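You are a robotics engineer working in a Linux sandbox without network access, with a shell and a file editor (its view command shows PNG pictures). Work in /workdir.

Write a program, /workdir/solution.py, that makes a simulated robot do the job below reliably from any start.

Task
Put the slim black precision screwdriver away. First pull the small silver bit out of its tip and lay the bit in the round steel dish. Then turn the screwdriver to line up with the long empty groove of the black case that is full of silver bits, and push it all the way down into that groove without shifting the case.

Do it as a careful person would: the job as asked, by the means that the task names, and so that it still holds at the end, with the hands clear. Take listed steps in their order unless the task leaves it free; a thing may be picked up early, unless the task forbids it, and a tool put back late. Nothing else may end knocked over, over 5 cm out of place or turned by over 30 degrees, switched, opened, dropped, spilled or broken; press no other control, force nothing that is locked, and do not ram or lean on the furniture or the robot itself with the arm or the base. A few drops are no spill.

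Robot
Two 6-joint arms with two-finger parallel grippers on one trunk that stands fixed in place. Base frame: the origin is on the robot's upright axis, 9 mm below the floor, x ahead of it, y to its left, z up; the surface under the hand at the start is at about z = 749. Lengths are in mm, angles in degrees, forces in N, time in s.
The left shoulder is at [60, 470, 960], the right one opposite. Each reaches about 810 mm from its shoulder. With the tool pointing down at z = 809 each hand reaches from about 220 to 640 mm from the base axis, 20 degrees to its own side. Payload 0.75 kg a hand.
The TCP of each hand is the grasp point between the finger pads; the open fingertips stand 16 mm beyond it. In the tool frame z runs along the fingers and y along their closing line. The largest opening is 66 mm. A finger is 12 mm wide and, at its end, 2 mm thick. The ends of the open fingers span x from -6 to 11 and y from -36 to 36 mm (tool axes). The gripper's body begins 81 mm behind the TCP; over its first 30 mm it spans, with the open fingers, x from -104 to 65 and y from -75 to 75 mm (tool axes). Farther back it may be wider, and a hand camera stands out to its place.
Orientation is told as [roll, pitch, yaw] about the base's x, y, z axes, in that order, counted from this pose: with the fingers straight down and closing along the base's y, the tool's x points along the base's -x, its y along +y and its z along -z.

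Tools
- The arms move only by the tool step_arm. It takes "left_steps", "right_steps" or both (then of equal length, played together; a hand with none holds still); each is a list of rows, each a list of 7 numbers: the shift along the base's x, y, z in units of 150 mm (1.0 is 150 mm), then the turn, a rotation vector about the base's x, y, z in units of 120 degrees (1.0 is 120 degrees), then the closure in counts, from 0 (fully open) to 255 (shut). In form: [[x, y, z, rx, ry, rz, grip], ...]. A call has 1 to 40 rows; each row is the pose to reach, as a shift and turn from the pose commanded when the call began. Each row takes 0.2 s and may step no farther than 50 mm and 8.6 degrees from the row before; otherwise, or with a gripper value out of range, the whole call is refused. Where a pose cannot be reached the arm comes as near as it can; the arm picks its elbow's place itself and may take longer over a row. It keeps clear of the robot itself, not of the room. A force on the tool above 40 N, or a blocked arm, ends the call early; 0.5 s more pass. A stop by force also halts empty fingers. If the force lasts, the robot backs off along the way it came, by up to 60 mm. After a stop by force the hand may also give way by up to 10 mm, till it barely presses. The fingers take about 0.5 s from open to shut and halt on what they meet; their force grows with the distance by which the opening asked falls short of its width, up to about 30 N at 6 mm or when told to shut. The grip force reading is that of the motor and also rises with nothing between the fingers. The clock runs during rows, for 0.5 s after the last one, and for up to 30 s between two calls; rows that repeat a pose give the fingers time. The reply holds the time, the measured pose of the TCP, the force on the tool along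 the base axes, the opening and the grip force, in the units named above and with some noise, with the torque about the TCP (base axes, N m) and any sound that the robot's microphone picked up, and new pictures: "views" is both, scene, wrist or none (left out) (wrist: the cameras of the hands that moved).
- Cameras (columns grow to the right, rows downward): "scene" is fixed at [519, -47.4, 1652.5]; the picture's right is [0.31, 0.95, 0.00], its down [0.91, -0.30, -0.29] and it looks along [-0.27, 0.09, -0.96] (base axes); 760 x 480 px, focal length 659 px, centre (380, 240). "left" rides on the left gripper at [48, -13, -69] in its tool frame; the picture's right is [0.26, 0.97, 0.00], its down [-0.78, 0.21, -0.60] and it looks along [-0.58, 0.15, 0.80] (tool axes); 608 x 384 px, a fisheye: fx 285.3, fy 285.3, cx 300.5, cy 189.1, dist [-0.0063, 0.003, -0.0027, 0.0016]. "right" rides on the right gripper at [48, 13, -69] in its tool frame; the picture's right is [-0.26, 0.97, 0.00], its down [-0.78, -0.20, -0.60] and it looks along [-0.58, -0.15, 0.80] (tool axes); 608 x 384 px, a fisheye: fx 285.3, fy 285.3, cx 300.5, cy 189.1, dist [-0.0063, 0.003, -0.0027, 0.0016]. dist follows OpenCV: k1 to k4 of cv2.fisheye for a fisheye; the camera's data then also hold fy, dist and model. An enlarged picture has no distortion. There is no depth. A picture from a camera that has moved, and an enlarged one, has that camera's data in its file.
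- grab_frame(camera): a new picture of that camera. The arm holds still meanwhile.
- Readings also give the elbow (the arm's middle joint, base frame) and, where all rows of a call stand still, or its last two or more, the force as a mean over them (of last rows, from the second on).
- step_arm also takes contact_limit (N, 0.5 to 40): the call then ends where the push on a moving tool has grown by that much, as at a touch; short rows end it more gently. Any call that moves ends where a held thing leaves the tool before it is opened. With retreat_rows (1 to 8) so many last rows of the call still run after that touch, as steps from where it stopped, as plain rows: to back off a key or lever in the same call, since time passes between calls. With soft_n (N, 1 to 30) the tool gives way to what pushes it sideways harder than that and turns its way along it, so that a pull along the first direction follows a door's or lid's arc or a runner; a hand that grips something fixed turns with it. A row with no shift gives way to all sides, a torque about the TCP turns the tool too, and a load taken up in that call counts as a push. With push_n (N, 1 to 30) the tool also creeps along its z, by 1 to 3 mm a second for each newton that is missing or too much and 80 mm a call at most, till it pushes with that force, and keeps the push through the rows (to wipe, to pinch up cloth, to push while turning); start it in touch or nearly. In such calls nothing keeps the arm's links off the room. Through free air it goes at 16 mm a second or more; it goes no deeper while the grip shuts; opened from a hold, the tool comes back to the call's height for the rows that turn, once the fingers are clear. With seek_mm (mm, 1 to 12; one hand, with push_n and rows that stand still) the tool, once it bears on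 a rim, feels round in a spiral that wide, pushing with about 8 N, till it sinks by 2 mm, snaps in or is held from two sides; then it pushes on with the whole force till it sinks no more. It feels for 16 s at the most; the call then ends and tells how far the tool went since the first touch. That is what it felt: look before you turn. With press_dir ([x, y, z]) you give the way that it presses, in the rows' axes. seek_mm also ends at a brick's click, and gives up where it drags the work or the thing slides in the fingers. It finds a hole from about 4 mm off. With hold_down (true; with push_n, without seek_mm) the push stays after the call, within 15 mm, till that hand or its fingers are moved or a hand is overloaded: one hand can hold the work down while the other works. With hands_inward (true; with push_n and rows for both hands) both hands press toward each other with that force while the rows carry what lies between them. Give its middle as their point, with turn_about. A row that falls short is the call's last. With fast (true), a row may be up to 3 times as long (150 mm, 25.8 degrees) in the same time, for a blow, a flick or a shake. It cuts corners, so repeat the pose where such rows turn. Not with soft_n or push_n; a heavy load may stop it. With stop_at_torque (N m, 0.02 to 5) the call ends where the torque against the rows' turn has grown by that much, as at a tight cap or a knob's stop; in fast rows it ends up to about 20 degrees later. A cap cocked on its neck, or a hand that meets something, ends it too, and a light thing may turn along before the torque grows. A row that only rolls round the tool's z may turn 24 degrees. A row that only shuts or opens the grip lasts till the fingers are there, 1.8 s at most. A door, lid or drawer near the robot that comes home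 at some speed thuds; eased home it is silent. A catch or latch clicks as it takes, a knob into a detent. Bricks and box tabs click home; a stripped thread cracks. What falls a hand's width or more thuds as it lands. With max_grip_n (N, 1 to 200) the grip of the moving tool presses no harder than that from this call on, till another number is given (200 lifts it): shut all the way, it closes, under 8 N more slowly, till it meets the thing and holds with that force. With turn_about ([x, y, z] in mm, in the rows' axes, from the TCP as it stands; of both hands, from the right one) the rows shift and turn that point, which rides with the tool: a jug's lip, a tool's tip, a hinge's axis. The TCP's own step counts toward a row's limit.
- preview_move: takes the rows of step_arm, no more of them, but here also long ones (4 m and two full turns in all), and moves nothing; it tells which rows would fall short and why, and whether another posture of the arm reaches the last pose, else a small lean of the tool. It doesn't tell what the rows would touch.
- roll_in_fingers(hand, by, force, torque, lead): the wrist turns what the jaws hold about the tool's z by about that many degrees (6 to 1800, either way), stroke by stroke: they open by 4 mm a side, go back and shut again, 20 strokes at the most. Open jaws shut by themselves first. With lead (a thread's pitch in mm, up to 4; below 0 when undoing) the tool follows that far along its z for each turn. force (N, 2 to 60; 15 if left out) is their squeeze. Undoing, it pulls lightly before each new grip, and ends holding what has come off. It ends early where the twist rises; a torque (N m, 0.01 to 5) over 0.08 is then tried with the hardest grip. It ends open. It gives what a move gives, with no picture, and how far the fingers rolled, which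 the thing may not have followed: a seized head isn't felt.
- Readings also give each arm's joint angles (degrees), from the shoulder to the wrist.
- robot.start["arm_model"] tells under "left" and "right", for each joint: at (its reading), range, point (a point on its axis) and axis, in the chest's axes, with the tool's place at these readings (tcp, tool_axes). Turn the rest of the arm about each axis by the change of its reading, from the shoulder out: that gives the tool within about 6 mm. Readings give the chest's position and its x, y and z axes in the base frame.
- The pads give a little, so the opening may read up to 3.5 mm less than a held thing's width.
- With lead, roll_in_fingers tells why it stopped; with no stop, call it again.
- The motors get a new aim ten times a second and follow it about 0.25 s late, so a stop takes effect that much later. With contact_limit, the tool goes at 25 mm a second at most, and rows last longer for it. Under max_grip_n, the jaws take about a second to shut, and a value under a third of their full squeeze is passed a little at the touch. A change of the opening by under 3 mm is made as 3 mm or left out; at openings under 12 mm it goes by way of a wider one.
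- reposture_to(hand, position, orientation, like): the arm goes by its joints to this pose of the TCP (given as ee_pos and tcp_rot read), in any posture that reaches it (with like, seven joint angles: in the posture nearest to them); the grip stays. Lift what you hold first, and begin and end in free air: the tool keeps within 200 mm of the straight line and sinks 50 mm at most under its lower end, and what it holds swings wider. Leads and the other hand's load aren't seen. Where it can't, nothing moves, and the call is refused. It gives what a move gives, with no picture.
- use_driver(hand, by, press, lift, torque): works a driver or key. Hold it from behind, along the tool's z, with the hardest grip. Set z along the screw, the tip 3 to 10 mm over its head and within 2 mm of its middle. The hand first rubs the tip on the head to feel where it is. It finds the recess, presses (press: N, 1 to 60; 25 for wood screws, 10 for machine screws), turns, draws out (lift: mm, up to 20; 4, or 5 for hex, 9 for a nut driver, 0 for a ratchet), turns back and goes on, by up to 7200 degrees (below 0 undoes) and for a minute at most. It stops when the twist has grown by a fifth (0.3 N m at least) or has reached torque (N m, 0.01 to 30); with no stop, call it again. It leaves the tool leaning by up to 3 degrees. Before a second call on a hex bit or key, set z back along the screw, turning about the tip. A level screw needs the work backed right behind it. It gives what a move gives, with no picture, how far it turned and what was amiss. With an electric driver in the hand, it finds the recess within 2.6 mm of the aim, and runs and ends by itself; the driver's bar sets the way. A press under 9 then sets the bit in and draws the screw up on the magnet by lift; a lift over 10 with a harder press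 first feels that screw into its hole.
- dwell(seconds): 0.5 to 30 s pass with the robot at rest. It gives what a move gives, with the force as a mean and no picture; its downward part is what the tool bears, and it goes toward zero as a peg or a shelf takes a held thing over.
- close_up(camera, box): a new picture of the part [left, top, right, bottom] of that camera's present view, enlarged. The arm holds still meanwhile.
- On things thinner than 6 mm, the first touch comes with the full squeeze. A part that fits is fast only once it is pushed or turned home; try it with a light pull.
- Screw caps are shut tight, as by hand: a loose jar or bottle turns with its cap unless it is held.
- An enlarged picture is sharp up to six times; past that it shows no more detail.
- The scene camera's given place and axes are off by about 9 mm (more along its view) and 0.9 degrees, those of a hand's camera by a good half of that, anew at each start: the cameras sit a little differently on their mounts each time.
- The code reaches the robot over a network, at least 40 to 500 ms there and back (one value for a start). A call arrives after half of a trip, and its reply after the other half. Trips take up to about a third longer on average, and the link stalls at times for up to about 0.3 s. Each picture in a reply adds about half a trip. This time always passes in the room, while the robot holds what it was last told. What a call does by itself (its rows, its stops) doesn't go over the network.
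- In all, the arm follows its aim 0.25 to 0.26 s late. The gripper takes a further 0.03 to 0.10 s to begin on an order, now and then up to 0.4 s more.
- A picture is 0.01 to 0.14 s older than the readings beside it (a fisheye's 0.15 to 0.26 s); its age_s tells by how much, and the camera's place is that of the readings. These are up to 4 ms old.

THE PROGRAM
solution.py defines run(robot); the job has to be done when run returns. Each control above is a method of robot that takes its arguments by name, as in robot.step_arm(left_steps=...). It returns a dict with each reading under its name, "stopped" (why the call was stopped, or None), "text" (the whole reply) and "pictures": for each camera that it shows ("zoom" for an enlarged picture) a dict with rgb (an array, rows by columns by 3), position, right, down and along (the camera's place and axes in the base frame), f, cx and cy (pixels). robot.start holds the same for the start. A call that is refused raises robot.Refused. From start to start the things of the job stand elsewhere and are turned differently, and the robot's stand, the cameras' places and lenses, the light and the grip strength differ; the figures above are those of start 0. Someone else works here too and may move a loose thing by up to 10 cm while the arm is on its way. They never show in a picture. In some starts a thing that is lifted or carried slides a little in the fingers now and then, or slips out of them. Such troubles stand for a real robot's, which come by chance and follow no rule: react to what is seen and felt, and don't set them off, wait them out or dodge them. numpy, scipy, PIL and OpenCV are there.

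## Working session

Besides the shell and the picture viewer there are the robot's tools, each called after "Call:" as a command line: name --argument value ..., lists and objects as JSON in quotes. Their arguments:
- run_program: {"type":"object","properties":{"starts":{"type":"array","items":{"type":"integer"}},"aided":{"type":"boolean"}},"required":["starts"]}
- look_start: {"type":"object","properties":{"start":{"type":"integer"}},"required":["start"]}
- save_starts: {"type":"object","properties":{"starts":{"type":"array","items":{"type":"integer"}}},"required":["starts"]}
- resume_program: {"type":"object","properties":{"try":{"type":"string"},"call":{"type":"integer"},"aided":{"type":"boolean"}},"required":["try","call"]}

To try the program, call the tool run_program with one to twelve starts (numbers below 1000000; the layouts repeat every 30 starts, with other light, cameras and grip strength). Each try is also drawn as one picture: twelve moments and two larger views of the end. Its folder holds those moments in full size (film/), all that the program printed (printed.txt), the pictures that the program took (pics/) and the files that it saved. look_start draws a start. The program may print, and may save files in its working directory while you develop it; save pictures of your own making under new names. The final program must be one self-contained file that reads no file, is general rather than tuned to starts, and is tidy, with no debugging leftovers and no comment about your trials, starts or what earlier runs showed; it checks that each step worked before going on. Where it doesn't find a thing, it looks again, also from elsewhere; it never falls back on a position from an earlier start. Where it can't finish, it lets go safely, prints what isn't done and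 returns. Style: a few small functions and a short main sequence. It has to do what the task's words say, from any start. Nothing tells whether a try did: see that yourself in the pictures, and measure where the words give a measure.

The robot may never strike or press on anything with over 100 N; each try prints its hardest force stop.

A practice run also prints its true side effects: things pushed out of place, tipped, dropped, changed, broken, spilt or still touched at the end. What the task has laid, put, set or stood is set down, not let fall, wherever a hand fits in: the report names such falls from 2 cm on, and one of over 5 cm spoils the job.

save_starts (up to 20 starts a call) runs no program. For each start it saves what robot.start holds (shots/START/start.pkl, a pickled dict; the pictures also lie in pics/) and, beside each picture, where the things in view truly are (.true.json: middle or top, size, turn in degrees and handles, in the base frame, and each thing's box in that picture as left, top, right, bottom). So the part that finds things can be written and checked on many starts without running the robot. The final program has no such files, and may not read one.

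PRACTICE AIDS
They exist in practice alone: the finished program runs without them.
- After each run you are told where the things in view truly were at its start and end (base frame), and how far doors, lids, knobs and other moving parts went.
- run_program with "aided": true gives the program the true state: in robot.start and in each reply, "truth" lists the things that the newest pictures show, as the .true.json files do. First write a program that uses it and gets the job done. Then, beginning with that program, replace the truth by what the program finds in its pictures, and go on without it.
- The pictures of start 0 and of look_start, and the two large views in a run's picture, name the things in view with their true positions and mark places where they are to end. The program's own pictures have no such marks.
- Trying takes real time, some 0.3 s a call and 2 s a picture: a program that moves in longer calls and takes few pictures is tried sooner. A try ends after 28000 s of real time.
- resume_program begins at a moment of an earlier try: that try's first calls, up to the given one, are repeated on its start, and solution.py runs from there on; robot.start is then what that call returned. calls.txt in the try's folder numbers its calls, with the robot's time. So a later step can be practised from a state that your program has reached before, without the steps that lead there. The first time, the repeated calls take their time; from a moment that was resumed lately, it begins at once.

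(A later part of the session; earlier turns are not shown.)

```bash
cd /workdir && cat part3.py
```

```text
# ---------------------------------------------------------------- finding things

GOOD_FIT = .62


class Job:
    """The cameras and hands, and what is known of the things."""

    def __init__(self, robot):
        self.scene, self.left, self.right = Camera(robot, 'scene'), Hand(robot, 'left'), Hand(robot, 'right')
        self.robot, self.hands = robot, (self.left, self.right)
        self.places = {}        # where each thing was last seen
        self.spot = None        # a bare place on the table to work over
        self.bare_case = None   # the case's pose for the scene camera, and a picture of it without the screwdriver
        self.pinch = PINCH      # where the left hand is to take the bit
        self.bit_last = None    # where the left hand last had the bit
        self.laid = False       # whether the screwdriver is taken to be in the groove

    def other(self, hand):
        return self.left if hand is self.right else self.right


def picture(camera, thing, T=None, margin=0):
    """The camera's whole view, or a close one of the thing at a pose."""
    view = camera.look(None if T is None else np.vstack(placed(T, thing.shape)), margin)
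    if camera.held is not None and thing is not DRIVER:
        view.hidden |= view.cover(placed(camera.T @ camera.held, DRIVER.shape), 8)
    return view


def find(camera, thing, expected=()):
    """Searches a camera's whole view for the thing, then the places where it is expected; None if it is not there."""
    for guess in [*candidates(picture(camera, thing), thing, camera.table), *expected]:
        view = picture(camera, thing, guess, 25)
        ray = guess[:3, 3] - view.pose[:3, 3]
        T, quality = best(fit_thing(view, thing, moved(guess @ pose(rot('z', turn)), ray * rise / ray[2]), 12)
                          for turn in ((0,) if thing is DISH else (0, 180)) for rise in (0, -22, 22))
        if quality > max(GOOD_FIT, thing.least_fit):
            return T


def track(hand, thing, seen, doubt):
    """Measures the thing again where it was seen."""
    view = picture(hand, thing, seen, 12 + doubt)
    T, quality = best(fit_thing(view, thing, moved(seen, rise * doubt * UP), doubt) for rise in (0, .6, -.6))
    if quality < thing.least_fit:
        raise Trouble(f'the {thing.name} is no longer where the {hand.name} hand saw it')
    return T


def locate(job, thing):
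    """Roughly where the thing lies: as last seen, else by the scene camera, else by the hands' cameras."""
    if thing.name not in job.places:
        park(*job.hands)
        T = find(job.scene, thing)
        for hand in job.hands:
            for side in (250, 50):
                if T is None:
                    hand.move(shift(320, -side * hand.sign, hand.table + 150) @ pitched(0), 45)
                    T = find(hand, thing)
            park(hand)
        if T is None:
            raise Trouble(f'the {thing.name} is nowhere to be seen')
        job.places[thing.name] = T
    return job.places[thing.name]


def sight(job, hand, thing, viewpoint):
    """Finds the thing with the hand's camera, from a viewpoint in the thing's frame or from others near it."""
    expected = level(locate(job, thing), hand.table + thing.origin)
    for aside, rise in ((0, 0), (-50, 30), (50, 70)):
        goal = hand.within_reach(moved(expected @ viewpoint @ shift(y=aside), rise * UP))
        hand.settle(goal, 10, 25 if hand.loaded else 45)
        T = find(hand, thing, [expected])
        if T is not None:
            job.places[thing.name] = T
            return T
    del job.places[thing.name]
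    raise Trouble(f'the {hand.name} hand does not see the {thing.name}')


def approach(hand, thing, seen, stations):
    """Goes through poses given in the thing's frame and measures the thing anew at each."""
    for station in stations:
        before, goal = hand.T, seen @ station
        hand.settle(shift(max(hand.cramp(goal), 0)) @ goal, 1 + apart(station, stations[-1]) / 15)
        seen = track(hand, thing, seen, min(2 + apart(hand.T, before) / 8, 15))
    return seen


# ---------------------------------------------------------------- handling the screwdriver

def rise(hand):
    """Brings the hand up clear of everything on the table."""
    missing = hand.table + 90 - hand.T[2, 3]
    if missing > 25:
        hand.move(hand.within_reach(moved(hand.T, missing * UP)))


def park(*hands):
    """Takes hands aside; with a load they stay over the table."""
    for hand in hands:
        x, y, height = (340, 330, 100) if hand.loaded else (250, 510, 200)
        goal = shift(x, -y * hand.sign, hand.table + height) @ pitched(25 if hand.held is not None else 0)
        if apart(goal, hand.T) > 40:
            rise(hand)
            hand.move(goal, 25 if hand.loaded else 45)


def grasp(pitch, roll=0, turn=0, along=-8):
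    """The fingertips' pose on the screwdriver, in its frame."""
    depth = DRIVER_RADIUS - 5 * np.sin(np.radians(abs(pitch) + abs(roll)))
    return pose(rot('xz', [roll, turn]), (along, 0, 0)) @ shift(z=-depth) @ pitched(pitch)


HOLD = grasp(25)
PINCH = shift(SOCKET + 4.5, 0, -4.5) @ pitched(-48)


def holds_well(hand):
    """Measures how the screwdriver sits in the hand; against black only its cap shows."""
    if not 9 < hand.gap < 14:
        return False
    view = picture(hand, DRIVER, hand.T @ hand.held, 15)
    slid, (cap_fit,) = fit(view, hand.T @ hand.held, [cap_edge(view)], (8, .3, .1, .01, .01, .01))
    T, quality = fit_driver(view, slid, (4, .8, 2, 1, 4, 1))
    note('held q', cap_fit, quality, hand.gap, (inv(slid) @ hand.T)[:3, 3], (inv(T) @ hand.T)[:3, 3], turn_between(pitched(25), inv(T) @ hand.T))
    if quality > .8 or cap_fit > .55:
        hand.held = inv(hand.T) @ (T if quality > .8 else slid)
    hold = inv(hand.held)
    return max(quality, cap_fit) > .5 and apart(hold, HOLD) < 14 and norm(turn_between(hold, HOLD)) < 14


def check_hold(hand):
    if not holds_well(hand):
        raise Trouble('the screwdriver has shifted in the fingers')


def lift_driver(job, hand, hold):
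    hand.grip(0)
    job.places.pop(DRIVER.name, None)
    if not 5.5 < hand.gap < 14:
        hand.grip(26)
        raise Trouble(f'the {hand.name} hand missed the screwdriver')
    hand.held = inv(hold)
    hand.move(moved(hand.T, 45 * UP))


def pick_up(job, hand, hold):
    park(job.other(hand))
    hand.grip(66)
    seen = sight(job, hand, DRIVER, pose(rot('z', heading(hold @ pitched(0)))) @ shift(-75, 0, 115) @ pitched(8))
    if hand.strain(seen @ hold) > 35:
        raise Trouble(f'the {hand.name} hand cannot reach the screwdriver')
    hand.grip(26)
    seen = approach(hand, DRIVER, seen, [hold @ shift(z=-distance) for distance in (65, 25)])
    hand.touch_down(seen @ hold, 6, 18)
    note('at grasp', (inv(seen) @ hand.T)[:3, 3], 'want', hold[:3, 3], hand.force)
    hand.table = hand.T[2, 3] - 2
    lift_driver(job, hand, hold)


def put_down(job, hand):
    """Sets the screwdriver down on the bare spot, turned to suit this hand and the right one."""
    park(job.other(hand))
    driver = min((pose(rot('z', turn), (*job.spot[:2], hand.table + DRIVER_RADIUS)) for turn in (20, 40, 0, 60, -20, 80)),
                 key=lambda T: hand.strain(T @ inv(hand.held)) + job.right.strain(T @ HOLD @ shift(z=-25)))
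    place = hand.within_reach(driver @ inv(hand.held))
    hand.move(moved(place, max(50, (hand.T - place)[2, 3]) * UP))
    hand.touch_down(place, 18, 30)
    job.places[DRIVER.name], hand.held = hand.T @ hand.held, None
    hand.grip(26)
    park(hand)


def clear_of_case(T):
    """Whether the open fingers fit at this pose in the case's frame."""
    tips, roots = (np.vstack(fingers(21, [section])) for section in FINGER_END)
    points = apply(T, np.linspace(tips, roots, 16))
    return np.all(points[..., 2] > relief(points) - 2.5)


def nudge(hand, start, end):
    """Pushes with shut fingertips from one pose to another."""
    hand.grip(0)
    for T, height in ((start, 25), (start, 0), (end, 0), (end, 25)):
        hand.settle(moved(T, height * UP), 1.3 + height / 10, 25 if height else 5)


def free_driver(job):
    """If the screwdriver has fallen on the case or against it, brings it to the bare spot."""
    park(*job.hands)
    right, (scene_case, before) = job.right, job.bare_case
    driver = driver_by_case(before, picture(job.scene, CASE, scene_case, 110), scene_case)
    note('by case', None if driver is None else (driver[:3, 3], round(heading(driver)), driver[2, 0].round(2)))
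    truth(job.robot, 'scene')
    if driver is None or all(clear_of_case(driver @ shift(x, y) @ HOLD) for x in (-50, 0, 50) for y in (-8, 8)):
        return
    holds = [(abs(along + 8) + abs(roll) + abs(pitch) / 2, level(driver, apply(driver, (along, 0, 0))[2]) @ grasp(pitch, roll, turn, along))
             for pitch, roll, turn, along in product((0, 15, -15), (0, 20, -20), (0, 180), range(-48, 52, 4))]
    holds = [(cost, hold) for cost, hold in holds if clear_of_case(hold)]
    if not holds and abs(driver[0, 3] - GROOVE_X) < 8 and abs(driver[1, 3]) < 25:
        job.laid = True
        raise Trouble('the screwdriver has fallen into the groove')
    right.grip(50)
    case = sight(job, right, CASE, shift(-20, 0, 120) @ pitched(0))
    if not holds:
        push_past_corner(right, case, driver)
        raise Trouble('the screwdriver lay too close to the case to be gripped')
    _, hold = min(holds, key=lambda choice: choice[0] + 3 * right.strain(case @ choice[1]) + inv(choice[1])[0, 3] / 10)
    note('rescue hold', (inv(driver) @ hold)[:3, 3], turn_between(pitched(0), inv(level(driver, 0)) @ hold))
    case = sight(job, right, CASE, pose(hold[:3, :3]) @ shift(30, 0, -125))
    right.grip(21)
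    for distance in (70, 35):
        with suppress(Trouble):
            case = approach(right, CASE, case, [hold @ shift(z=-distance)])
    right.touch_down(case @ hold, 9, 6, must_touch=False)
    lift_driver(job, right, inv(driver) @ hold)
    put_down(job, right)


def push_past_corner(hand, case, driver):
    """Pushes the screwdriver lengthwise, so that one end stands out beyond the case."""
    middle, axis = driver[:3, 3], level(driver, 0)[:3, 0]
    axis *= np.sign(axis @ middle)
    outward = (middle - axis * (axis @ middle)) * (1, 1, 0)
    across = pose(rot('z', (heading(driver) % 180) - 90), middle + 4 * outward / norm(outward)) @ pitched(0)
    case = approach(hand, CASE, case, [moved(across, 60 * UP - 50 * axis)])
    nudge(hand, *(case @ moved(across, -distance * axis) for distance in (68, 10)))


def take_driver(job):
    """Gets the screwdriver into the right hand; if that cannot grip it well, it is moved to the bare spot first."""
    right = job.right
    for hand in job.hands:
        if hand.held is not None and not (hand is right and holds_well(hand)):
            put_down(job, hand)
    if right.held is not None:
        return
    if DRIVER.name not in job.places:
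        free_driver(job)
    driver = level(locate(job, DRIVER), right.table)
    if right.strain(driver @ HOLD) > 8:
        choices = [(hand, grasp(*angles), -hand.strain(driver @ grasp(*angles)) - abs(angles[1]) - angles[2] / 10)
                   for angles in product((25, 35, 5, -15), (0, 18, -18), (0, 180)) for hand in job.hands]
        hand, hold, _ = max(choices, key=lambda choice: choice[2])
        note('handover', hand.name, turn_between(pitched(0), hold), _)
        pick_up(job, hand, hold)
        put_down(job, hand)
    pick_up(job, right, HOLD)


# ---------------------------------------------------------------- handling the bit

def present_bit(job):
    """Holds the screwdriver out to the left hand and returns its pose as that hand sees it."""
    left, right = job.hands
    right.settle(pose(rot('z', 75), (*job.spot[:2], right.table + 75)) @ inv(right.held), 3)
    check_hold(right)
    driver = right.T @ right.held
    if not left.loaded:
        left.grip(18)
    if apart(left.T, driver @ PINCH) > 150:
        left.move(moved(driver @ PINCH @ shift(z=-90), 60 * UP), 45)
    left.settle(driver @ PINCH @ shift(z=-80), 3)
    view = picture(left, FRONT, driver, 40)
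    seen, quality = best(fit_thing(view, FRONT, driver @ shift(x, y), 15) for x in (0, -20, 20) for y in (0, -20, 20))
    if quality < GOOD_FIT:
        raise Trouble('the left hand does not see the tip of the screwdriver')
    return seen


def over_dish(job):
    """Brings the left hand over the dish; returns the pose of its fingertips on the dish's floor."""
    left, right = job.hands
    dish = locate(job, DISH)
    too_near = 170 - norm((dish - right.T)[:2, 3])
    if too_near > 10:
        right.move(moved(right.T, too_near * rot('z', 75) @ (-1, 0, 0)))
    x, y, _ = dish[:3, 3] - left.shoulder
    floor = pose(rot('z', np.degrees(np.arctan2(y, x)) + 120), DISH_FLOOR * UP) @ pitched(-30)
    dish = sight(job, left, DISH, floor @ shift(-12, 0, -60))
    dish = approach(left, DISH, dish, [floor @ shift(z=-42)])
    left.table = dish[2, 3]
    return dish @ floor


def look_for_bit(hand, place, reach, on_wood=True):
    return lying_bit(hand.look(np.array([place]), reach + 15), place, reach, on_wood)


def bit_in_dish(left, floor):
    for backed in ((-25, 0, -60), (-20, 30, -80)):
        left.move(floor @ shift(*backed))
        if look_for_bit(left, floor[:3, 3] + 2 * UP, 30, on_wood=False) is not None:
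            return True
    return False


def search_table(job):
    """Looks for the bit around where the left hand lost it, facing the dish to see under its rim."""
    left, dish = job.left, locate(job, DISH)
    park(job.right)
    for offset in ((0, 0), (0, -70), (70, 0), (-70, 0), (0, 70), (90, -90), (-90, -90), (90, 90), (-90, 90)):
        place = np.append(job.bit_last[:2, 3] + offset, left.table + 2)
        x, y, _ = dish[:3, 3] - place
        facing = pose(rot('z', np.clip(np.degrees(np.arctan2(y, x)), -80, 80)), place)
        left.settle(left.within_reach(facing @ shift(0, 0, 110) @ pitched(0)), 10, 45)
        bit = look_for_bit(left, place, 65)
        if bit is not None:
            return bit


def bit_grasp(job, bit):
    """The fingertips' pose on the table: along the bit, or askew where the dish or the arm demands it."""
    def cost(T):
        at_rim = apply(T, [(-9, 25, -30), (-9, -25, -30), (-9, 0, -30), (11, 25, -30), (11, -25, -30), (22, 0, -30)])
        room = norm((at_rim - locate(job, DISH)[:3, 3])[:, :2], axis=1).min() - DISH_RADIUS
        return job.left.strain(T) + max(8 - room, 0) + 25 * (T[:3, 1] @ bit[:3, 0]) ** 2 + 5 * abs(T[2, 0])

    return min((level(bit, job.left.table) @ pose(rot('z', turn)) @ pitched(pitch)
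                for turn in range(0, 360, 15) for pitch in (0, 15)),
               key=lambda T: cost(T) + norm(turn_between(job.left.T, T)) / 40)


def pick_up_bit(job, bit):
    """A first touch short of the bit gives the table's height, and with that the bit's exact place."""
    left = job.left
    left.grip(24)
    for height, short, doubt in ((45, 20, 18), (24, 0, 6)):
        left.settle(moved(bit_grasp(job, bit), height * UP), 2)
        bit = look_for_bit(left, level(bit, left.table + 2)[:3, 3], 25)
        if bit is None:
            raise Trouble('the left hand lost sight of the bit')
        left.touch_down(bit_grasp(job, bit) @ shift(short), doubt, doubt + 15)
        left.table = left.T[2, 3]
        truth(left.robot, 'left')
    left.grip(0)
    if not left.loaded or left.gap > 5:
        left.grip(24)
        raise Trouble('the left hand missed the bit')
    left.move(moved(left.T, 55 * UP) @ shift(15))


# ---------------------------------------------------------------- the steps

def look_around(job):
    driver, case, _ = (locate(job, thing) for thing in (DRIVER, CASE, DISH))
    job.bare_case = case, picture(job.scene, CASE, case, 110)
    job.spot = bare_spot(job.scene.look(), job.scene.table, driver)


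def measure_fingers(job):
    """Each hand looks at its fingertips against the table, at several places if something dark is behind them."""
    for hand in job.hands:
        results = []
        for x, y in ((310, -370 * hand.sign), job.spot[:2] - (30, 0), (330, -280 * hand.sign), (300, -150 * hand.sign)):
            hand.move(shift(x, y, hand.table + 85) @ pitched(0), 45)
            results.append(hand.find_fingertips())
            note('tips', hand.name, results[-1][0][:3, 3], results[-1][1])
            if best(results)[1] > .85:
                break
        park(hand)
        if best(results)[1] < GOOD_FIT:
            raise Trouble(f'the {hand.name} hand does not make out its fingertips')
        hand.tip = best(results)[0]


def pull_bit(job):
    """Done when the bit is held clear of the socket, or the socket is seen empty."""
    take_driver(job)
    left, pinch = job.left, job.pinch
    seen = approach(left, FRONT, present_bit(job), [pinch @ shift(z=-40)])
    if job.bit_last is not None and (left.loaded or socket_empty(picture(left, FRONT, seen, 12), seen)):
        return
    seen = approach(left, FRONT, seen, [pinch @ shift(z=-18), pinch])
    if apart(seen @ pinch, left.T) > 1.5:
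        seen = approach(left, FRONT, seen, [pinch])
    note('at pinch', (inv(seen) @ left.T)[:3, 3], 'want', pinch[:3, 3])
    job.bit_last, left.table = left.T, seen[2, 3] - 75
    left.grip(0)
    note('pinched', left.gap)
    on_socket = left.gap > 5
    if on_socket:
        left.grip(18)
    left.move(moved(left.T, 28 * seen[:3, 0]), 3, touching=True)
    seen = track(left, FRONT, seen, 6)
    note('pulled', left.gap, (inv(seen) @ left.T)[:3, 3])
    held_clear = left.loaded and apart(seen @ pinch, left.T) > 15
    if not held_clear and not socket_empty(picture(left, FRONT, seen, 12), seen):
        job.pinch = shift(2 if on_socket else -1) @ PINCH
        left.grip(18)
        left.move(left.T @ shift(z=-80))
        raise Trouble('the bit did not come out')


def lay_bit(job):
    """Done when the bit is seen in the dish, or has left the fingers inside it and lies nowhere around."""
    left = job.left
    if not left.loaded:
        left.grip(18)
        floor = over_dish(job)
        if bit_in_dish(left, floor):
            return
        bit = search_table(job)
        if bit is None and apart(job.bit_last, floor) < 60:
            return
        if bit is None:
            raise Trouble('the bit is neither in the dish nor on the table')
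        pick_up_bit(job, bit)
    floor = over_dish(job)
    left.touch_down(floor, 12, 24)
    note('in dish', left.gap, (left.T - floor)[:3, 3])
    job.bit_last = left.T
    left.grip(14)
    if not bit_in_dish(left, floor):
        raise Trouble('the bit is not seen in the dish')


def lay_driver(job):
    """The fingers do not fit into the groove, so they let go with the screwdriver at its mouth."""
    take_driver(job)
    park(job.left)
    right = job.right
    mouth = shift(GROOVE_X, 0, CASE_HEIGHT + DRIVER_RADIUS) @ pose(rot('z', 90)) @ shift(-2.5, 1, 5)
    case = sight(job, right, CASE, mouth @ shift(-52, -25, 82) @ inv(right.held))
    for offset in ((-32, -14, 45), (-12, -5, 25), (0, 0, 9)):
        case = approach(right, CASE, case, [mouth @ shift(*offset) @ inv(right.held)])
    truth(job.robot, 'right', inv(case @ mouth) @ right.T @ right.held)
    job.places[CASE.name] = case
    check_hold(right)
    right.settle(case @ mouth @ inv(right.held), 1, 4)
    truth(job.robot, 'right', inv(case @ mouth) @ right.T @ right.held)
    right.held, job.laid = None, True
    right.grip(17)
    truth(job.robot, 'right')
    rise(right)


def stow_driver(job):
    """Presses on the screwdriver with both fingertips; their height tells whether it is all the way down."""
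    if not job.laid:
        lay_driver(job)
    right = job.right
    right.grip(50)
    push = shift(GROOVE_X, 0, CASE_HEIGHT) @ pitched(0)
    case = sight(job, right, CASE, shift(20, 0, 100) @ push)
    case = approach(right, CASE, case, [shift(z=height) @ push for height in (45, 22)])
    right.touch_down(case @ push, 12, 21)
    touched = right.T
    height = apply(inv(case), touched[:3, 3])[2] - CASE_HEIGHT
    note('felt', (inv(case) @ right.T)[:3, 3], right.force)
    truth(job.robot, 'right')
    if not -5 < height < 9:
        job.laid = False
        raise Trouble('the screwdriver is not in the groove')
    if height > 3:
        right.move(case @ shift(z=25) @ push)
        for end in (-1, 1):
            nudge(right, *(case @ shift(y=end * along, z=3.5) @ push for along in (85, 56)))
        raise Trouble('an end of the screwdriver lay on the rim')
    for depth in (13, -4):
        right.move(right.lowered(touched, depth), 4, touching=True)
        note('pushed', (inv(case) @ right.T)[:3, 3], right.force)
    truth(job.robot, 'right')


# ---------------------------------------------------------------- the main sequence

def recover(job):
    """After a step went wrong: notes what has left the hands and lifts them clear."""
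    reply = job.robot.dwell(seconds=1)
    for hand in job.hands:
        hand.read(reply)
        if hand is job.left and hand.closure == 255 and hand.held is None:
            job.bit_last = hand.T
        if hand.closure == 255 and not hand.loaded:
            hand.held = None
            hand.grip(4)
        with suppress(Trouble):
            rise(hand)


def persist(step, job, tries):
    """Repeats a step till it works; tells whether it did."""
    for _ in range(tries):
        try:
            step(job)
            return True
        except (Trouble, job.robot.Refused) as trouble:
            print(f'{step.__name__}: {trouble}')
            recover(job)
    return False


def clear_hands(job):
    """Sets down whatever the hands still hold and takes them aside."""
    for hand in reversed(job.hands):
        with suppress(Trouble, job.robot.Refused):
            if hand.held is not None:
                put_down(job, hand)
            elif hand.loaded:
                place = shift(job.spot[0], job.spot[1] + 40, hand.table) @ pitched(0)
                hand.move(moved(place, 70 * UP))
                hand.touch_down(place, 18, 30)
                hand.grip(14)
            park(hand)


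def run(robot):
    job = Job(robot)
    steps = [(look_around, 3, 'find the things'), (measure_fingers, 3, 'measure the fingertips'),
             (pull_bit, 12, 'pull the bit out'), (lay_bit, 10, 'lay the bit in the dish'),
             (stow_driver, 14, 'push the screwdriver into the groove')]
    while steps and persist(steps[0][0], job, steps[0][1]):
        note('== done', steps[0][0].__name__)
        steps.pop(0)
    clear_hands(job)
    if steps:
        print('Not done: ' + '; '.join(words for _, _, words in steps))
```

Call:
run_program --starts '[31,36,42,46,51]' --aided true

```text
start 31: the program ran to its end; ended at 551 s after 404 calls; force stops 1, the hardest at 51 N; side effects: none; picture: runs/031_start31/film.png
truly, at the start (base frame, mm): precision screwdriver middle [478.0, 7.0, 744.0], turned 3.0 degrees; steel parts dish middle [342.0, 250.0, 752.0], turned 93.0 degrees; bit case groove top [380.0, -135.0, 744.0], turned 163.0 degrees; nut socket bit middle [399.0, -195.0, 758.0], turned 163.0 degrees; nut socket bit middle [413.0, -199.0, 758.0], turned 163.0 degrees; nut socket bit middle [385.0, -191.0, 758.0], turned 163.0 degrees; nut socket bit middle [427.0, -204.0, 758.0], turned 163.0 degrees; nut socket bit middle [440.0, -208.0, 758.0], turned 163.0 degrees; thick hex bit middle [402.0, -185.0, 758.0], turned 163.0 degrees; thick hex bit middle [416.0, -189.0, 758.0], turned 163.0 degrees; thick hex bit middle [388.0, -181.0, 758.0], turned 163.0 degrees; thick hex bit middle [430.0, -193.0, 758.0], turned 163.0 degrees; thick hex bit middle [444.0, -197.0, 758.0], turned 163.0 degrees; thin hex bit middle [405.0, -174.0, 758.0], turned 163.0 degrees; thin hex bit middle [419.0, -179.0, 758.0], turned 163.0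 degrees; thin hex bit middle [391.0, -170.0, 758.0], turned 163.0 degrees
truly, at the end (base frame, mm): precision screwdriver middle [381.0, -135.0, 751.0], turned -16.0 degrees; steel parts dish middle [341.0, 250.0, 752.0], turned 93.0 degrees; bit case groove top [380.0, -135.0, 744.0], turned 163.0 degrees; cross-head bit middle [341.0, 250.0, 753.0], turned -1.0 degrees; nut socket bit middle [385.0, -191.0, 758.0], turned 163.0 degrees; nut socket bit middle [399.0, -195.0, 758.0], turned 163.0 degrees; nut socket bit middle [413.0, -199.0, 758.0], turned 163.0 degrees; nut socket bit middle [427.0, -203.0, 758.0], turned 163.0 degrees; nut socket bit middle [441.0, -208.0, 758.0], turned 163.0 degrees; thick hex bit middle [389.0, -180.0, 758.0], turned 163.0 degrees; thick hex bit middle [402.0, -184.0, 758.0], turned 163.0 degrees; thick hex bit middle [416.0, -189.0, 758.0], turned 163.0 degrees; thick hex bit middle [430.0, -193.0, 758.0], turned 163.0 degrees; thick hex bit middle [444.0, -197.0, 758.0], turned 163.0 degrees; thin hex bit middle [392.0, -170.0, 758.0], turned 163.0 degrees; thin hex bit middle [406.0, -174.0, 758.0], turned 163.0 degrees
truly, parts that move: checker test button slides from 0 (shut) to 2 (open) mm: -0 at the start, -0 to -0 on the way, -0 at the end; charger start button slides from 0 (shut) to 2 (open) mm: -0 at the start, -0 to -0 on the way, -0 at the end; kitchen scale tare button slides from 0 (shut) to 2 (open) mm: -0 at the start, -0 to -0 on the way, -0 at the end
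[107] lay_bit: forced drop 0.58
[177] stow_driver: forced drop 0.49
[240] stow_driver: forced drop 0.36
[337] stow_driver: the screwdriver has shifted in the fingers

start 36: the program ran to its end; ended at 754 s after 466 calls; force stops 0; side effects: driver was not pressed home; picture: runs/031_start36/film.png
truly, at the start (base frame, mm): precision screwdriver middle [489.0, 48.0, 743.0], turned 0.0 degrees; steel parts dish middle [389.0, 215.0, 751.0], turned -116.0 degrees; bit case groove top [384.0, -89.0, 744.0], turned 160.0 degrees; nut socket bit middle [386.0, -145.0, 758.0], turned 160.0 degrees; nut socket bit middle [399.0, -150.0, 758.0], turned 160.0 degrees; nut socket bit middle [413.0, -155.0, 758.0], turned 160.0 degrees; nut socket bit middle [404.0, -94.0, 758.0], turned 160.0 degrees; nut socket bit middle [418.0, -98.0, 758.0], turned 160.0 degrees; nut socket bit middle [427.0, -160.0, 758.0], turned 160.0 degrees; nut socket bit middle [432.0, -103.0, 758.0], turned 160.0 degrees; nut socket bit middle [440.0, -164.0, 758.0], turned 160.0 degrees; bit case middle [417.0, -101.0, 746.0], turned 160.0 degrees; kitchen scale tare button middle [570.0, -239.0, 756.0], slid to -0.0 (shut 0.0, open 2.0); checker test button middle [635.0, 146.0, 764.0], slid to -0.0 (shut 0.0, open 2.0); spare chassis middle [625.0, 2.0, 745.0], turned -5.0 degrees; battery checker middle [651.0, 175.0, 752.0], turned -5.0 degrees
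truly, at the end (base frame, mm): precision screwdriver middle [236.0, 83.0, 743.0], turned 122.0 degrees; steel parts dish middle [384.0, 236.0, 751.0], turned -105.0 degrees; bit case groove top [384.0, -89.0, 744.0], turned 160.0 degrees; pliers middle [607.0, -556.0, 744.0], turned 95.0 degrees; nut socket bit middle [386.0, -145.0, 758.0], turned 160.0 degrees; nut socket bit middle [399.0, -150.0, 758.0], turned 160.0 degrees; nut socket bit middle [413.0, -155.0, 758.0], turned 160.0 degrees; nut socket bit middle [427.0, -160.0, 758.0], turned 160.0 degrees
truly, parts that move: kitchen scale tare button slides from 0 (shut) to 2 (open) mm: -0 at the start, -0 to -0 on the way, -0 at the end; checker test button slides from 0 (shut) to 2 (open) mm: -0 at the start, -0 to -0 on the way, -0 at the end; charger start button slides from 0 (shut) to 2 (open) mm: -0 at the start, -0 to -0 on the way, -0 at the end; dial turns from 0 (shut) to 355 (open) degrees: 0 at the start, 0 to 0 on the way, 0 at the end; silver clamp screw turns from 0 (shut) to 771 (open) degrees: 0 at the start, 0 to 0 on the way, 0 at the end; black clamp screw turns from 0 (shut) to 771 (open) degrees: 0 at the start, 0 to 0 on the way, 0 at the end; screw shank slides from 0 (shut) to 2 (open) mm: 0 at the start, 0 to 0 on the way, 0 at the end
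[107] lay_bit: forced drop 0.35
[175] stow_driver: forced drop 0.62
[238] stow_driver: forced drop 0.65
[261] stow_driver: the right hand cannot reach the screwdriver
[281] stow_driver: the left hand does not see the screwdriver
[307] stow_driver: the screwdriver is nowhere to be seen
[324] stow_driver: the right hand cannot reach the screwdriver
[341] stow_driver: the left hand does not see the screwdriver
[365] stow_driver: the right hand cannot reach the screwdriver
[384] stow_driver: the left hand does not see the screwdriver
[401] stow_driver: the right hand cannot reach the screwdriver
[411] stow_driver: the right hand cannot reach the screwdriver
[424] stow_driver: the right hand cannot reach the screwdriver
[438] stow_driver: the right hand does not see the screwdriver
[465] stow_driver: the screwdriver is nowhere to be seen
[466] Not done: push the screwdriver into the groove

start 42: the program ran to its end; ended at 925 s after 621 calls; force stops 1, the hardest at 40 N; side effects: driver was not pressed home; picture: runs/031_start42/film.png
truly, at the start (base frame, mm): precision screwdriver middle [495.0, 3.0, 754.0], turned 1.0 degrees; steel parts dish middle [386.0, 207.0, 762.0], turned 128.0 degrees; bit case groove top [391.0, -136.0, 755.0], turned 161.0 degrees; nut socket bit middle [394.0, -191.0, 769.0], turned 161.0 degrees; nut socket bit middle [407.0, -196.0, 769.0], turned 161.0 degrees; nut socket bit middle [421.0, -201.0, 769.0], turned 161.0 degrees; nut socket bit middle [435.0, -206.0, 769.0], turned 161.0 degrees; bit case middle [425.0, -147.0, 758.0], turned 161.0 degrees; kitchen scale tare button middle [579.0, -284.0, 767.0], slid to -0.0 (shut 0.0, open 2.0); cross-head bit middle [551.0, 4.0, 753.0], turned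 1.0 degrees; kitchen scale middle [669.0, -236.0, 757.0], turned -94.0 degrees; spare chassis middle [632.0, -42.0, 756.0], turned -4.0 degrees; brass tip cleaner middle [627.0, 615.0, 759.0], turned -4.0 degrees; solder reel middle [651.0, 549.0, 759.0], turned 16.0 degrees; solder wick spool middle [696.0, 607.0, 751.0], turned 46.0 degrees
truly, at the end (base frame, mm): precision screwdriver middle [368.0, -102.0, 754.0], turned 146.0 degrees; steel parts dish middle [386.0, 207.0, 762.0], turned 128.0 degrees; bit case groove top [391.0, -135.0, 755.0], turned 161.0 degrees; cross-head bit middle [383.0, 204.0, 763.0], turned 170.0 degrees; nut socket bit middle [394.0, -191.0, 769.0], turned 161.0 degrees; nut socket bit middle [407.0, -196.0, 769.0], turned 161.0 degrees; nut socket bit middle [421.0, -201.0, 769.0], turned 161.0 degrees; nut socket bit middle [435.0, -206.0, 769.0], turned 161.0 degrees; thick hex bit middle [397.0, -181.0, 769.0], turned 161.0 degrees; thick hex bit middle [425.0, -191.0, 769.0], turned 161.0 degrees; thin hex bit middle [401.0, -171.0, 769.0], turned 161.0 degrees; thin hex bit middle [415.0, -175.0, 769.0], turned 161.0 degrees; thin hex bit middle [428.0, -180.0, 769.0], turned 161.0 degrees; brass tip cleaner middle [627.0, 615.0, 759.0], turned -4.0 degrees; flat-tip bit middle [405.0, -160.0, 769.0], turned 161.0 degrees; flat-tip bit middle [418.0, -165.0, 769.0], turned 161.0 degrees
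truly, parts that move: kitchen scale tare button slides from 0 (shut) to 2 (open) mm: -0 at the start, -0 to -0 on the way, -0 at the end; charger start button slides from 0 (shut) to 2 (open) mm: -0 at the start, -0 to -0 on the way, -0 at the end; checker test button slides from 0 (shut) to 2 (open) mm: -0 at the start, -0 to -0 on the way, -0 at the end; black clamp screw turns from 0 (shut) to 771 (open) degrees: 0 at the start, 0 to 0 on the way, 0 at the end; silver clamp screw turns from 0 (shut) to 771 (open) degrees: 0 at the start, 0 to 0 on the way, 0 at the end; soldering station heat knob turns from 0 (shut) to 270 (open) degrees: 0 at the start, 0 to 0 on the way, 0 at the end
[108] lay_bit: forced drop 0.45
[145] lay_bit: the left arm was stopped: stopped in row 2 (left hand): the force on the tool passed its limit at 40 
[210] stow_driver: forced drop 0.66
[280] stow_driver: forced drop 0.58
[294] stow_driver: the left hand cannot reach the screwdriver
[300] stow_driver: the left hand cannot reach the screwdriver
[319] stow_driver: the left hand does not see the screwdriver
[392] stow_driver: the right arm was stopped: stopped in row 8 (right hand): the held thing left the tool; the comma
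[417] stow_driver: the left hand cannot reach the screwdriver
[434] stow_driver: the left hand does not see the screwdriver
[458] stow_driver: the screwdriver is nowhere to be seen
[490] stow_driver: the left hand does not see the screwdriver
[522] stow_driver: the left hand cannot reach the screwdriver
[543] stow_driver: the right hand does not see the screwdriver
[576] stow_driver: the left hand does not see the screwdriver
[618] stow_driver: the left hand cannot reach the screwdriver
[621] Not done: push the screwdriver into the groove

start 46: the program ran to its end; ended at 909 s after 454 calls; force stops 0; side effects: none; picture: runs/031_start46/film.png
truly, at the start (base frame, mm): precision screwdriver middle [440.0, 112.0, 743.0], turned 7.0 degrees; steel parts dish middle [354.0, 344.0, 751.0], turned 117.0 degrees; bit case groove top [351.0, -37.0, 744.0], turned 167.0 degrees; nut socket bit middle [360.0, -92.0, 758.0], turned 167.0 degrees; nut socket bit middle [374.0, -95.0, 758.0], turned 167.0 degrees; thick hex bit middle [362.0, -81.0, 758.0], turned 167.0 degrees; nut socket bit middle [388.0, -99.0, 758.0], turned 167.0 degrees; nut socket bit middle [402.0, -102.0, 758.0], turned 167.0 degrees; nut socket bit middle [416.0, -105.0, 758.0], turned 167.0 degrees; nut socket bit middle [372.0, -39.0, 758.0], turned 167.0 degrees; nut socket bit middle [386.0, -42.0, 758.0], turned 167.0 degrees; nut socket bit middle [401.0, -46.0, 758.0], turned 167.0 degrees; bit case middle [386.0, -45.0, 746.0], turned 167.0 degrees; kitchen scale tare button middle [554.0, -165.0, 756.0], slid to -0.0 (shut 0.0, open 2.0); checker test button middle [574.0, 226.0, 764.0], slid to -0.0 (shut 0.0, open 2.0); kitchen scale middle [638.0,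 -107.0, 746.0], turned -88.0 degrees
truly, at the end (base frame, mm): steel parts dish middle [354.0, 344.0, 751.0], turned 117.0 degrees; bit case groove top [351.0, -37.0, 744.0], turned 167.0 degrees; cross-head bit middle [349.0, 349.0, 752.0], turned -86.0 degrees; soldering iron stand middle [572.0, 566.0, 760.0], turned 2.0 degrees; brass tip cleaner middle [507.0, 734.0, 750.0], turned 2.0 degrees; soldering iron middle [604.0, 567.0, 771.0], turned 5.0 degrees; pliers middle [627.0, -475.0, 744.0], turned 102.0 degrees
truly, parts that move: kitchen scale tare button slides from 0 (shut) to 2 (open) mm: -0 at the start, -0 to -0 on the way, -0 at the end; checker test button slides from 0 (shut) to 2 (open) mm: -0 at the start, -0 to -0 on the way, -0 at the end; charger start button slides from 0 (shut) to 2 (open) mm: -0 at the start, -0 to -0 on the way, -0 at the end; silver clamp screw turns from 0 (shut) to 771 (open) degrees: 0 at the start, 0 to 0 on the way, 0 at the end; black clamp screw turns from 0 (shut) to 771 (open) degrees: 0 at the start, 0 to 0 on the way, 0 at the end
[108] lay_bit: forced drop 0.62
[130] stow_driver: forced drop 0.40
[210] stow_driver: forced drop 0.78
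[235] stow_driver: the screwdriver is nowhere to be seen
[258] stow_driver: the screwdriver is nowhere to be seen
[291] stow_driver: the left hand cannot reach the screwdriver
[297] stow_driver: the left hand cannot reach the screwdriver
[312] stow_driver: the left hand cannot reach the screwdriver
[329] stow_driver: the right hand cannot reach the screwdriver
[341] stow_driver: the right hand cannot reach the screwdriver
[361] stow_driver: the left hand does not see the screwdriver
[385] stow_driver: the screwdriver is nowhere to be seen
[408] stow_driver: the screwdriver is nowhere to be seen
[430] stow_driver: the screwdriver is nowhere to be seen
[453] stow_driver: the screwdriver is nowhere to be seen
[454] Not done: push the screwdriver into the groove

start 51: the program ran to its end; ended at 648 s after 429 calls; force stops 0; side effects: driver on the floor; picture: runs/031_start51/film.png
truly, at the start (base frame, mm): precision screwdriver middle [472.0, 8.0, 754.0], turned 1.0 degrees; steel parts dish middle [363.0, 187.0, 762.0], turned 144.0 degrees; bit case groove top [368.0, -130.0, 755.0], turned 161.0 degrees; nut socket bit middle [370.0, -185.0, 769.0], turned 161.0 degrees; nut socket bit middle [384.0, -190.0, 769.0], turned 161.0 degrees; nut socket bit middle [397.0, -195.0, 769.0], turned 161.0 degrees; nut socket bit middle [411.0, -200.0, 769.0], turned 161.0 degrees; thick hex bit middle [374.0, -175.0, 769.0], turned 161.0 degrees; thick hex bit middle [387.0, -180.0, 769.0], turned 161.0 degrees; thick hex bit middle [401.0, -185.0, 769.0], turned 161.0 degrees; nut socket bit middle [425.0, -205.0, 769.0], turned 161.0 degrees; thin hex bit middle [377.0, -165.0, 769.0], turned 161.0 degrees; thin hex bit middle [391.0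, -170.0, 769.0], turned 161.0 degrees; thick hex bit middle [415.0, -190.0, 769.0], turned 161.0 degrees; thin hex bit middle [405.0, -174.0, 769.0], turned 161.0 degrees; flat-tip bit middle [381.0, -154.0, 769.0], turned 161.0 degrees
truly, at the end (base frame, mm): steel parts dish middle [363.0, 187.0, 762.0], turned 144.0 degrees; bit case groove top [368.0, -130.0, 755.0], turned 161.0 degrees; nut socket bit middle [370.0, -185.0, 769.0], turned 161.0 degrees; nut socket bit middle [384.0, -190.0, 769.0], turned 161.0 degrees; nut socket bit middle [397.0, -195.0, 769.0], turned 161.0 degrees; nut socket bit middle [411.0, -200.0, 769.0], turned 161.0 degrees; nut socket bit middle [425.0, -205.0, 769.0], turned 161.0 degrees; thick hex bit middle [374.0, -175.0, 769.0], turned 161.0 degrees; thick hex bit middle [387.0, -180.0, 769.0], turned 161.0 degrees; thick hex bit middle [401.0, -185.0, 769.0], turned 161.0 degrees; thick hex bit middle [415.0, -190.0, 769.0], turned 161.0 degrees; thick hex bit middle [428.0, -194.0, 769.0], turned 161.0 degrees; thin hex bit middle [377.0, -165.0, 769.0], turned 161.0 degrees; thin hex bit middle [391.0, -170.0, 769.0], turned 161.0 degrees; thin hex bit middle [405.0, -174.0, 769.0], turned 161.0 degrees; thin hex bit middle [418.0, -179.0, 769.0], turned 161.0 degrees
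truly, parts that move: charger start button slides from 0 (shut) to 2 (open) mm: -0 at the start, -0 to -0 on the way, -0 at the end; checker test button slides from 0 (shut) to 2 (open) mm: -0 at the start, -0 to -0 on the way, -0 at the end; kitchen scale tare button slides from 0 (shut) to 2 (open) mm: -0 at the start, -0 to -0 on the way, -0 at the end; silver clamp screw turns from 0 (shut) to 771 (open) degrees: 0 at the start, 0 to 0 on the way, 0 at the end
[75] lay_bit: forced drop 0.48
[93] stow_driver: forced drop 0.62
[127] stow_driver: the left hand does not see the screwdriver
[154] stow_driver: the screwdriver is nowhere to be seen
[186] stow_driver: the left hand does not see the screwdriver
[211] stow_driver: the screwdriver is nowhere to be seen
[235] stow_driver: the screwdriver is nowhere to be seen
[259] stow_driver: the screwdriver is nowhere to be seen
[283] stow_driver: the screwdriver is nowhere to be seen
[308] stow_driver: the screwdriver is nowhere to be seen
[331] stow_driver: the screwdriver is nowhere to be seen
[355] stow_driver: the screwdriver is nowhere to be seen
[380] stow_driver: the screwdriver is nowhere to be seen
[404] stow_driver: the screwdriver is nowhere to be seen
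[428] stow_driver: the screwdriver is nowhere to be seen
[429] Not done: push the screwdriver into the groove
```

```bash
cd /workdir && cat nt.sh; sh nt.sh 031_36 230 310
```

```text
# sh nt.sh RUN from to : notes between two calls, best fit of each picture only
python3 - "$@" <<'P'
import sys,re
run,a,b=sys.argv[1].replace('_','_start'),int(sys.argv[2]),int(sys.argv[3])
import pickle
D=pickle.load(open(f'/workdir/runs/{run}/log.pkl','rb')); out=[]; 
for l in open(f'/workdir/runs/{run}/notes.txt'):
    l=re.sub(r' +',' ',l.strip()).replace('[ ','[').replace(' ]',']')
    m=re.match(r'#(\d+) \w+ d\d+ q(\S+)',l)
    if m:
        if not a<=D['pics'][int(m[1])]['call']<=b: continue
        if out and out[-1][0]==m[1]:
            if float(m[2])>out[-1][1]: out[-1]=(m[1],float(m[2]),l)
        else: out.append((m[1],float(m[2]),l))
    m=re.match(r'\[(\d+)\]',l)
    if m and a<=int(m[1])<=b and ' down ' not in l and 'STOPPED' not in l: out.append((0,0,l))
for o in out: print(o[2][:125])
P
[233] at grasp [-8.8 0.9 -4.1] want [-8. 0. -3.9] [-0.7 6.6 14.4]
[238] PRINT stow_driver: forced drop 0.65
[242] by case None
[243] TRUE [111. 197.9 6.] 90 groove [384. -89. 160.]
#55 screw d12 q0.62 [558.3 -205.2 732.6] [1.4 26.3 8.6] [-0.8 0. -4.7]
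#66 screw d12 q0.64 [614.3 154.3 732.6] [2.8 11.8 -6.7] [-0. 1.3 0.1]
[261] PRINT stow_driver: the right hand cannot reach the screwdriver
[262] handover left [54.1 -0. 171.7] -18.0
[281] PRINT stow_driver: the left hand does not see the screwdriver
[284] by case None
[285] TRUE [111. 197.9 6.] 90 groove [384. -89. 160.]
#86 screw d12 q0.62 [596.4 203.4 751.6] [20.2 -7.7 -14.8] [-1.3 0.2 -1.3]
[307] PRINT stow_driver: the screwdriver is nowhere to be seen
[309] by case None
[310] TRUE [111. 197.9 6.] 90 groove [384. -89. 160.]
```

View /workdir/runs/031_start46/film.png

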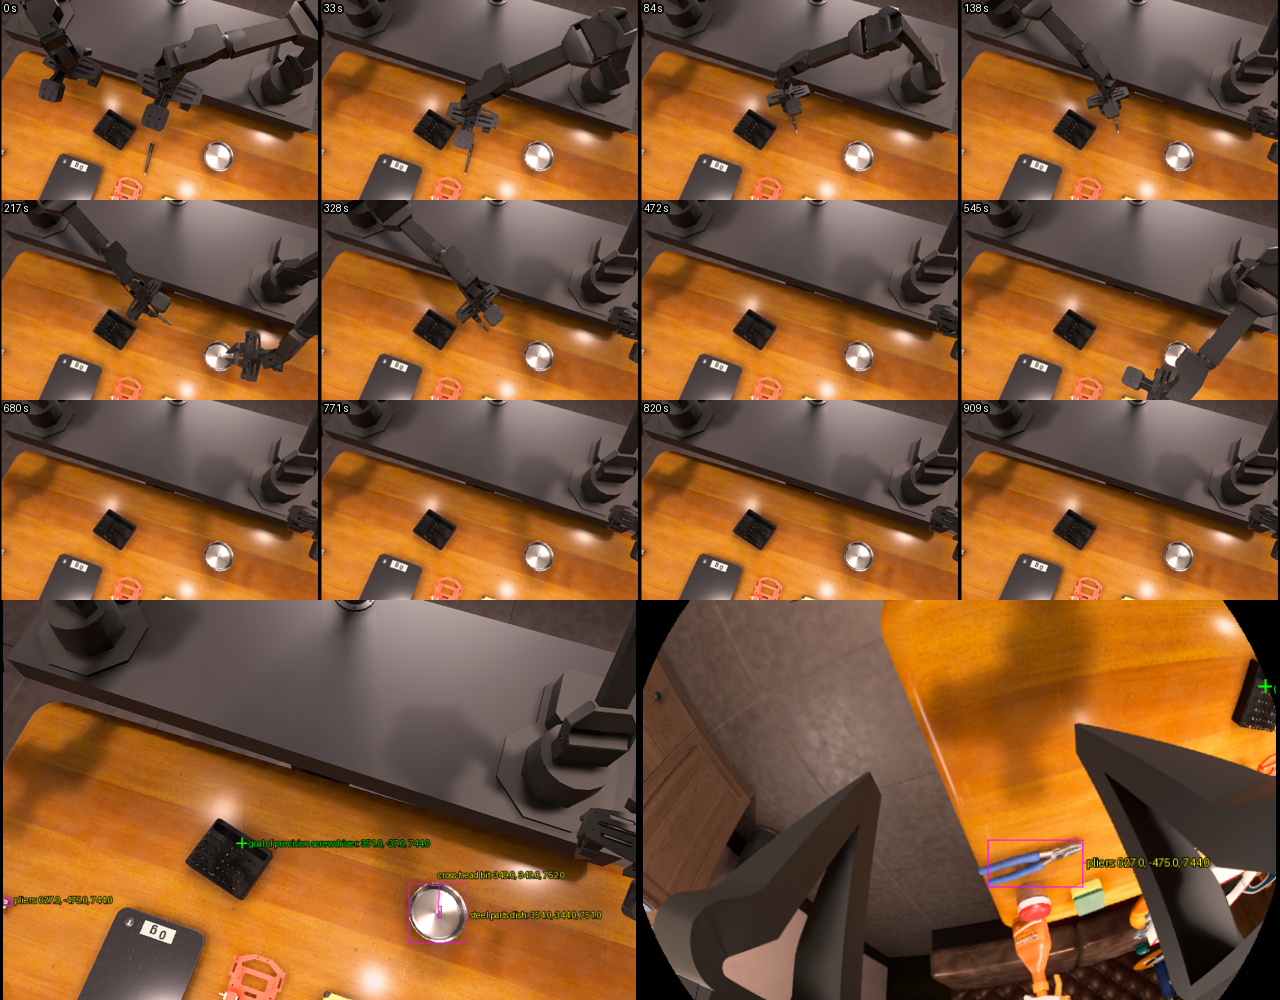

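```bash
cd /workdir && sh nt.sh 031_42 135 150; echo; sh nt.sh 031_42 278 460; echo; sh nt.sh 031_46 205 216;  echo; sh nt.sh 031_51 88 100; grep -h STOPPED runs/031_start31/notes.txt runs/031_start42/notes.txt | cut -c1-250
```

```text
[137] #35 bit [-3.5 -5.6 21.8 4.6 24.8] 0.25 0.63 0.95
[143] TRUE [('precision', [347.0, -326.0, 865.0], 89), ('steel par', [386.0, 207.0, 762.0], 0), ('cross-hea', [356.0, 146.0, 
[145] PRINT lay_bit: the left arm was stopped: stopped in row 2 (left hand): the force on the tool passed its limit at 40 N (

[279] SOUND heard: thud
[280] PRINT stow_driver: forced drop 0.58
[284] by case None
[285] TRUE [75.9 160.5 6.] 91 groove [391. -135. 161.]
#62 screw d12 q0.99 [256.7 -13. 752.8] [-2.3 -2.5 6.8] [0.9 -0.9 0.9]
[287] handover left [0. 15. 0.] 0.0
#65 screw d12 q0.79 [729.3 233.2 735.6] [30.8 -14.3 -11.] [1.5 -0.1 -8.8]
[294] PRINT stow_driver: the left hand cannot reach the screwdriver
[295] handover left [17.7 -24.8 -3.9] -91.49
#67 screw d12 q0.70 [660. 150.9 716.1] [2.1 -8.6 -8.5] [0.4 2.6 4.]
[300] PRINT stow_driver: the left hand cannot reach the screwdriver
[301] handover left [0. -35. 0.] -2.15
[319] PRINT stow_driver: the left hand does not see the screwdriver
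[322] by case None
[323] TRUE [75.9 160.5 6.] 91 groove [391. -135. 161.]
#84 screw d12 q0.99 [256.8 -13.1 752.4] [-2.2 -2.6 6.4] [0.8 -0.8 0.9]
[325] handover left [0. 15. 0.] 0.0
#89 screw d12 q0.89 [272.2 7.5 757.3] [19.7 29.9 -11.3] [1.5 -1.4 -1.5]
#90 screw d13 q0.92 [263. 5.6 746.] [-9.2 -1.9 -19.3] [-1. 1. -2.2]
#91 screw d9 q0.89 [262.2 1.6 747.5] [-0.8 -4.1 -3.8] [0.3 -0.4 -0.5]
[347] at grasp [-6.9 0.9 -4.2] want [-8. 0. -4.7] [6.6 -8.2 15.6]
#93 screw d12 q0.95 [333. -2.9 754.7] [-1. 0.1 -0.5] [-1.1 2.4 -0.7]
#94 screw d11 q0.78 [336.7 -5.9 756.3] [3.8 -3. 1.3] [-0. 0.1 -0.7]
#95 screw d7 q0.80 [337.2 -5.3 755.6] [0.6 0.6 -0.6] [0.1 -0.2 -0.1]
[389] at grasp [-8.7 -0.4 -5.6] want [-8. 0. -3.9] [0.8 8.1 13.4]
[392] SOUND heard: thud
[392] PRINT stow_driver: the right arm was stopped: stopped in row 8 (right hand): the held thing left the tool; the commande
[396] by case None
[397] TRUE [23.7 32.5 6.] 91 groove [391. -135. 161.]
#103 screw d12 q0.63 [732.8 302.2 740.9] [-6.3 -20.6 15.9] [2.3 -0.2 -8.]
[406] handover left [18. -5. -0.8] -78.64
#105 screw d12 q0.62 [650.9 155.9 722.9] [-31.8 -1. -2.2] [0.1 1. 1.4]
#110 screw d12 q0.66 [653.2 147.8 712.5] [-27.5 -14.8 -12.6] [0. 0.6 1.6]
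[417] PRINT stow_driver: the left hand cannot reach the screwdriver
[418] handover left [54.1 -0. 171.7] -33.12
[434] PRINT stow_driver: the left hand does not see the screwdriver
[437] by case None
[438] TRUE [23.7 32.5 6.] 91 groove [391. -135. 161.]
[458] PRINT stow_driver: the screwdriver is nowhere to be seen
[460] by case None

[205] at grasp [-8.6 -0.7 -4.6] want [-8. 0. -3.9] [2.7 9.8 10.1]
[209] SOUND heard: thud, thud
[210] PRINT stow_driver: forced drop 0.78
[214] by case None
[215] TRUE [-117.7 171.9 -685.] 91 groove [351. -37. 167.]

[92] SOUND heard: thud, thud
[93] SOUND heard: thud
[93] PRINT stow_driver: forced drop 0.62
[97] by case None
[98] TRUE [436.3 938.2 -734.] 91 groove [368. -130. 161.]
[153] STOPPED stopped in row 2 (left hand): the force on the tool passed its limit at 51 N (the readings are from after the stop); the commanded pose is now the measured one
[145] STOPPED stopped in row 2 (left hand): the force on the tool passed its limit at 40 N (the readings are from after the stop); the commanded pose is now the measured one
[392] STOPPED stopped in row 8 (right hand): the held thing left the tool; the commanded pose is now the measured one
```

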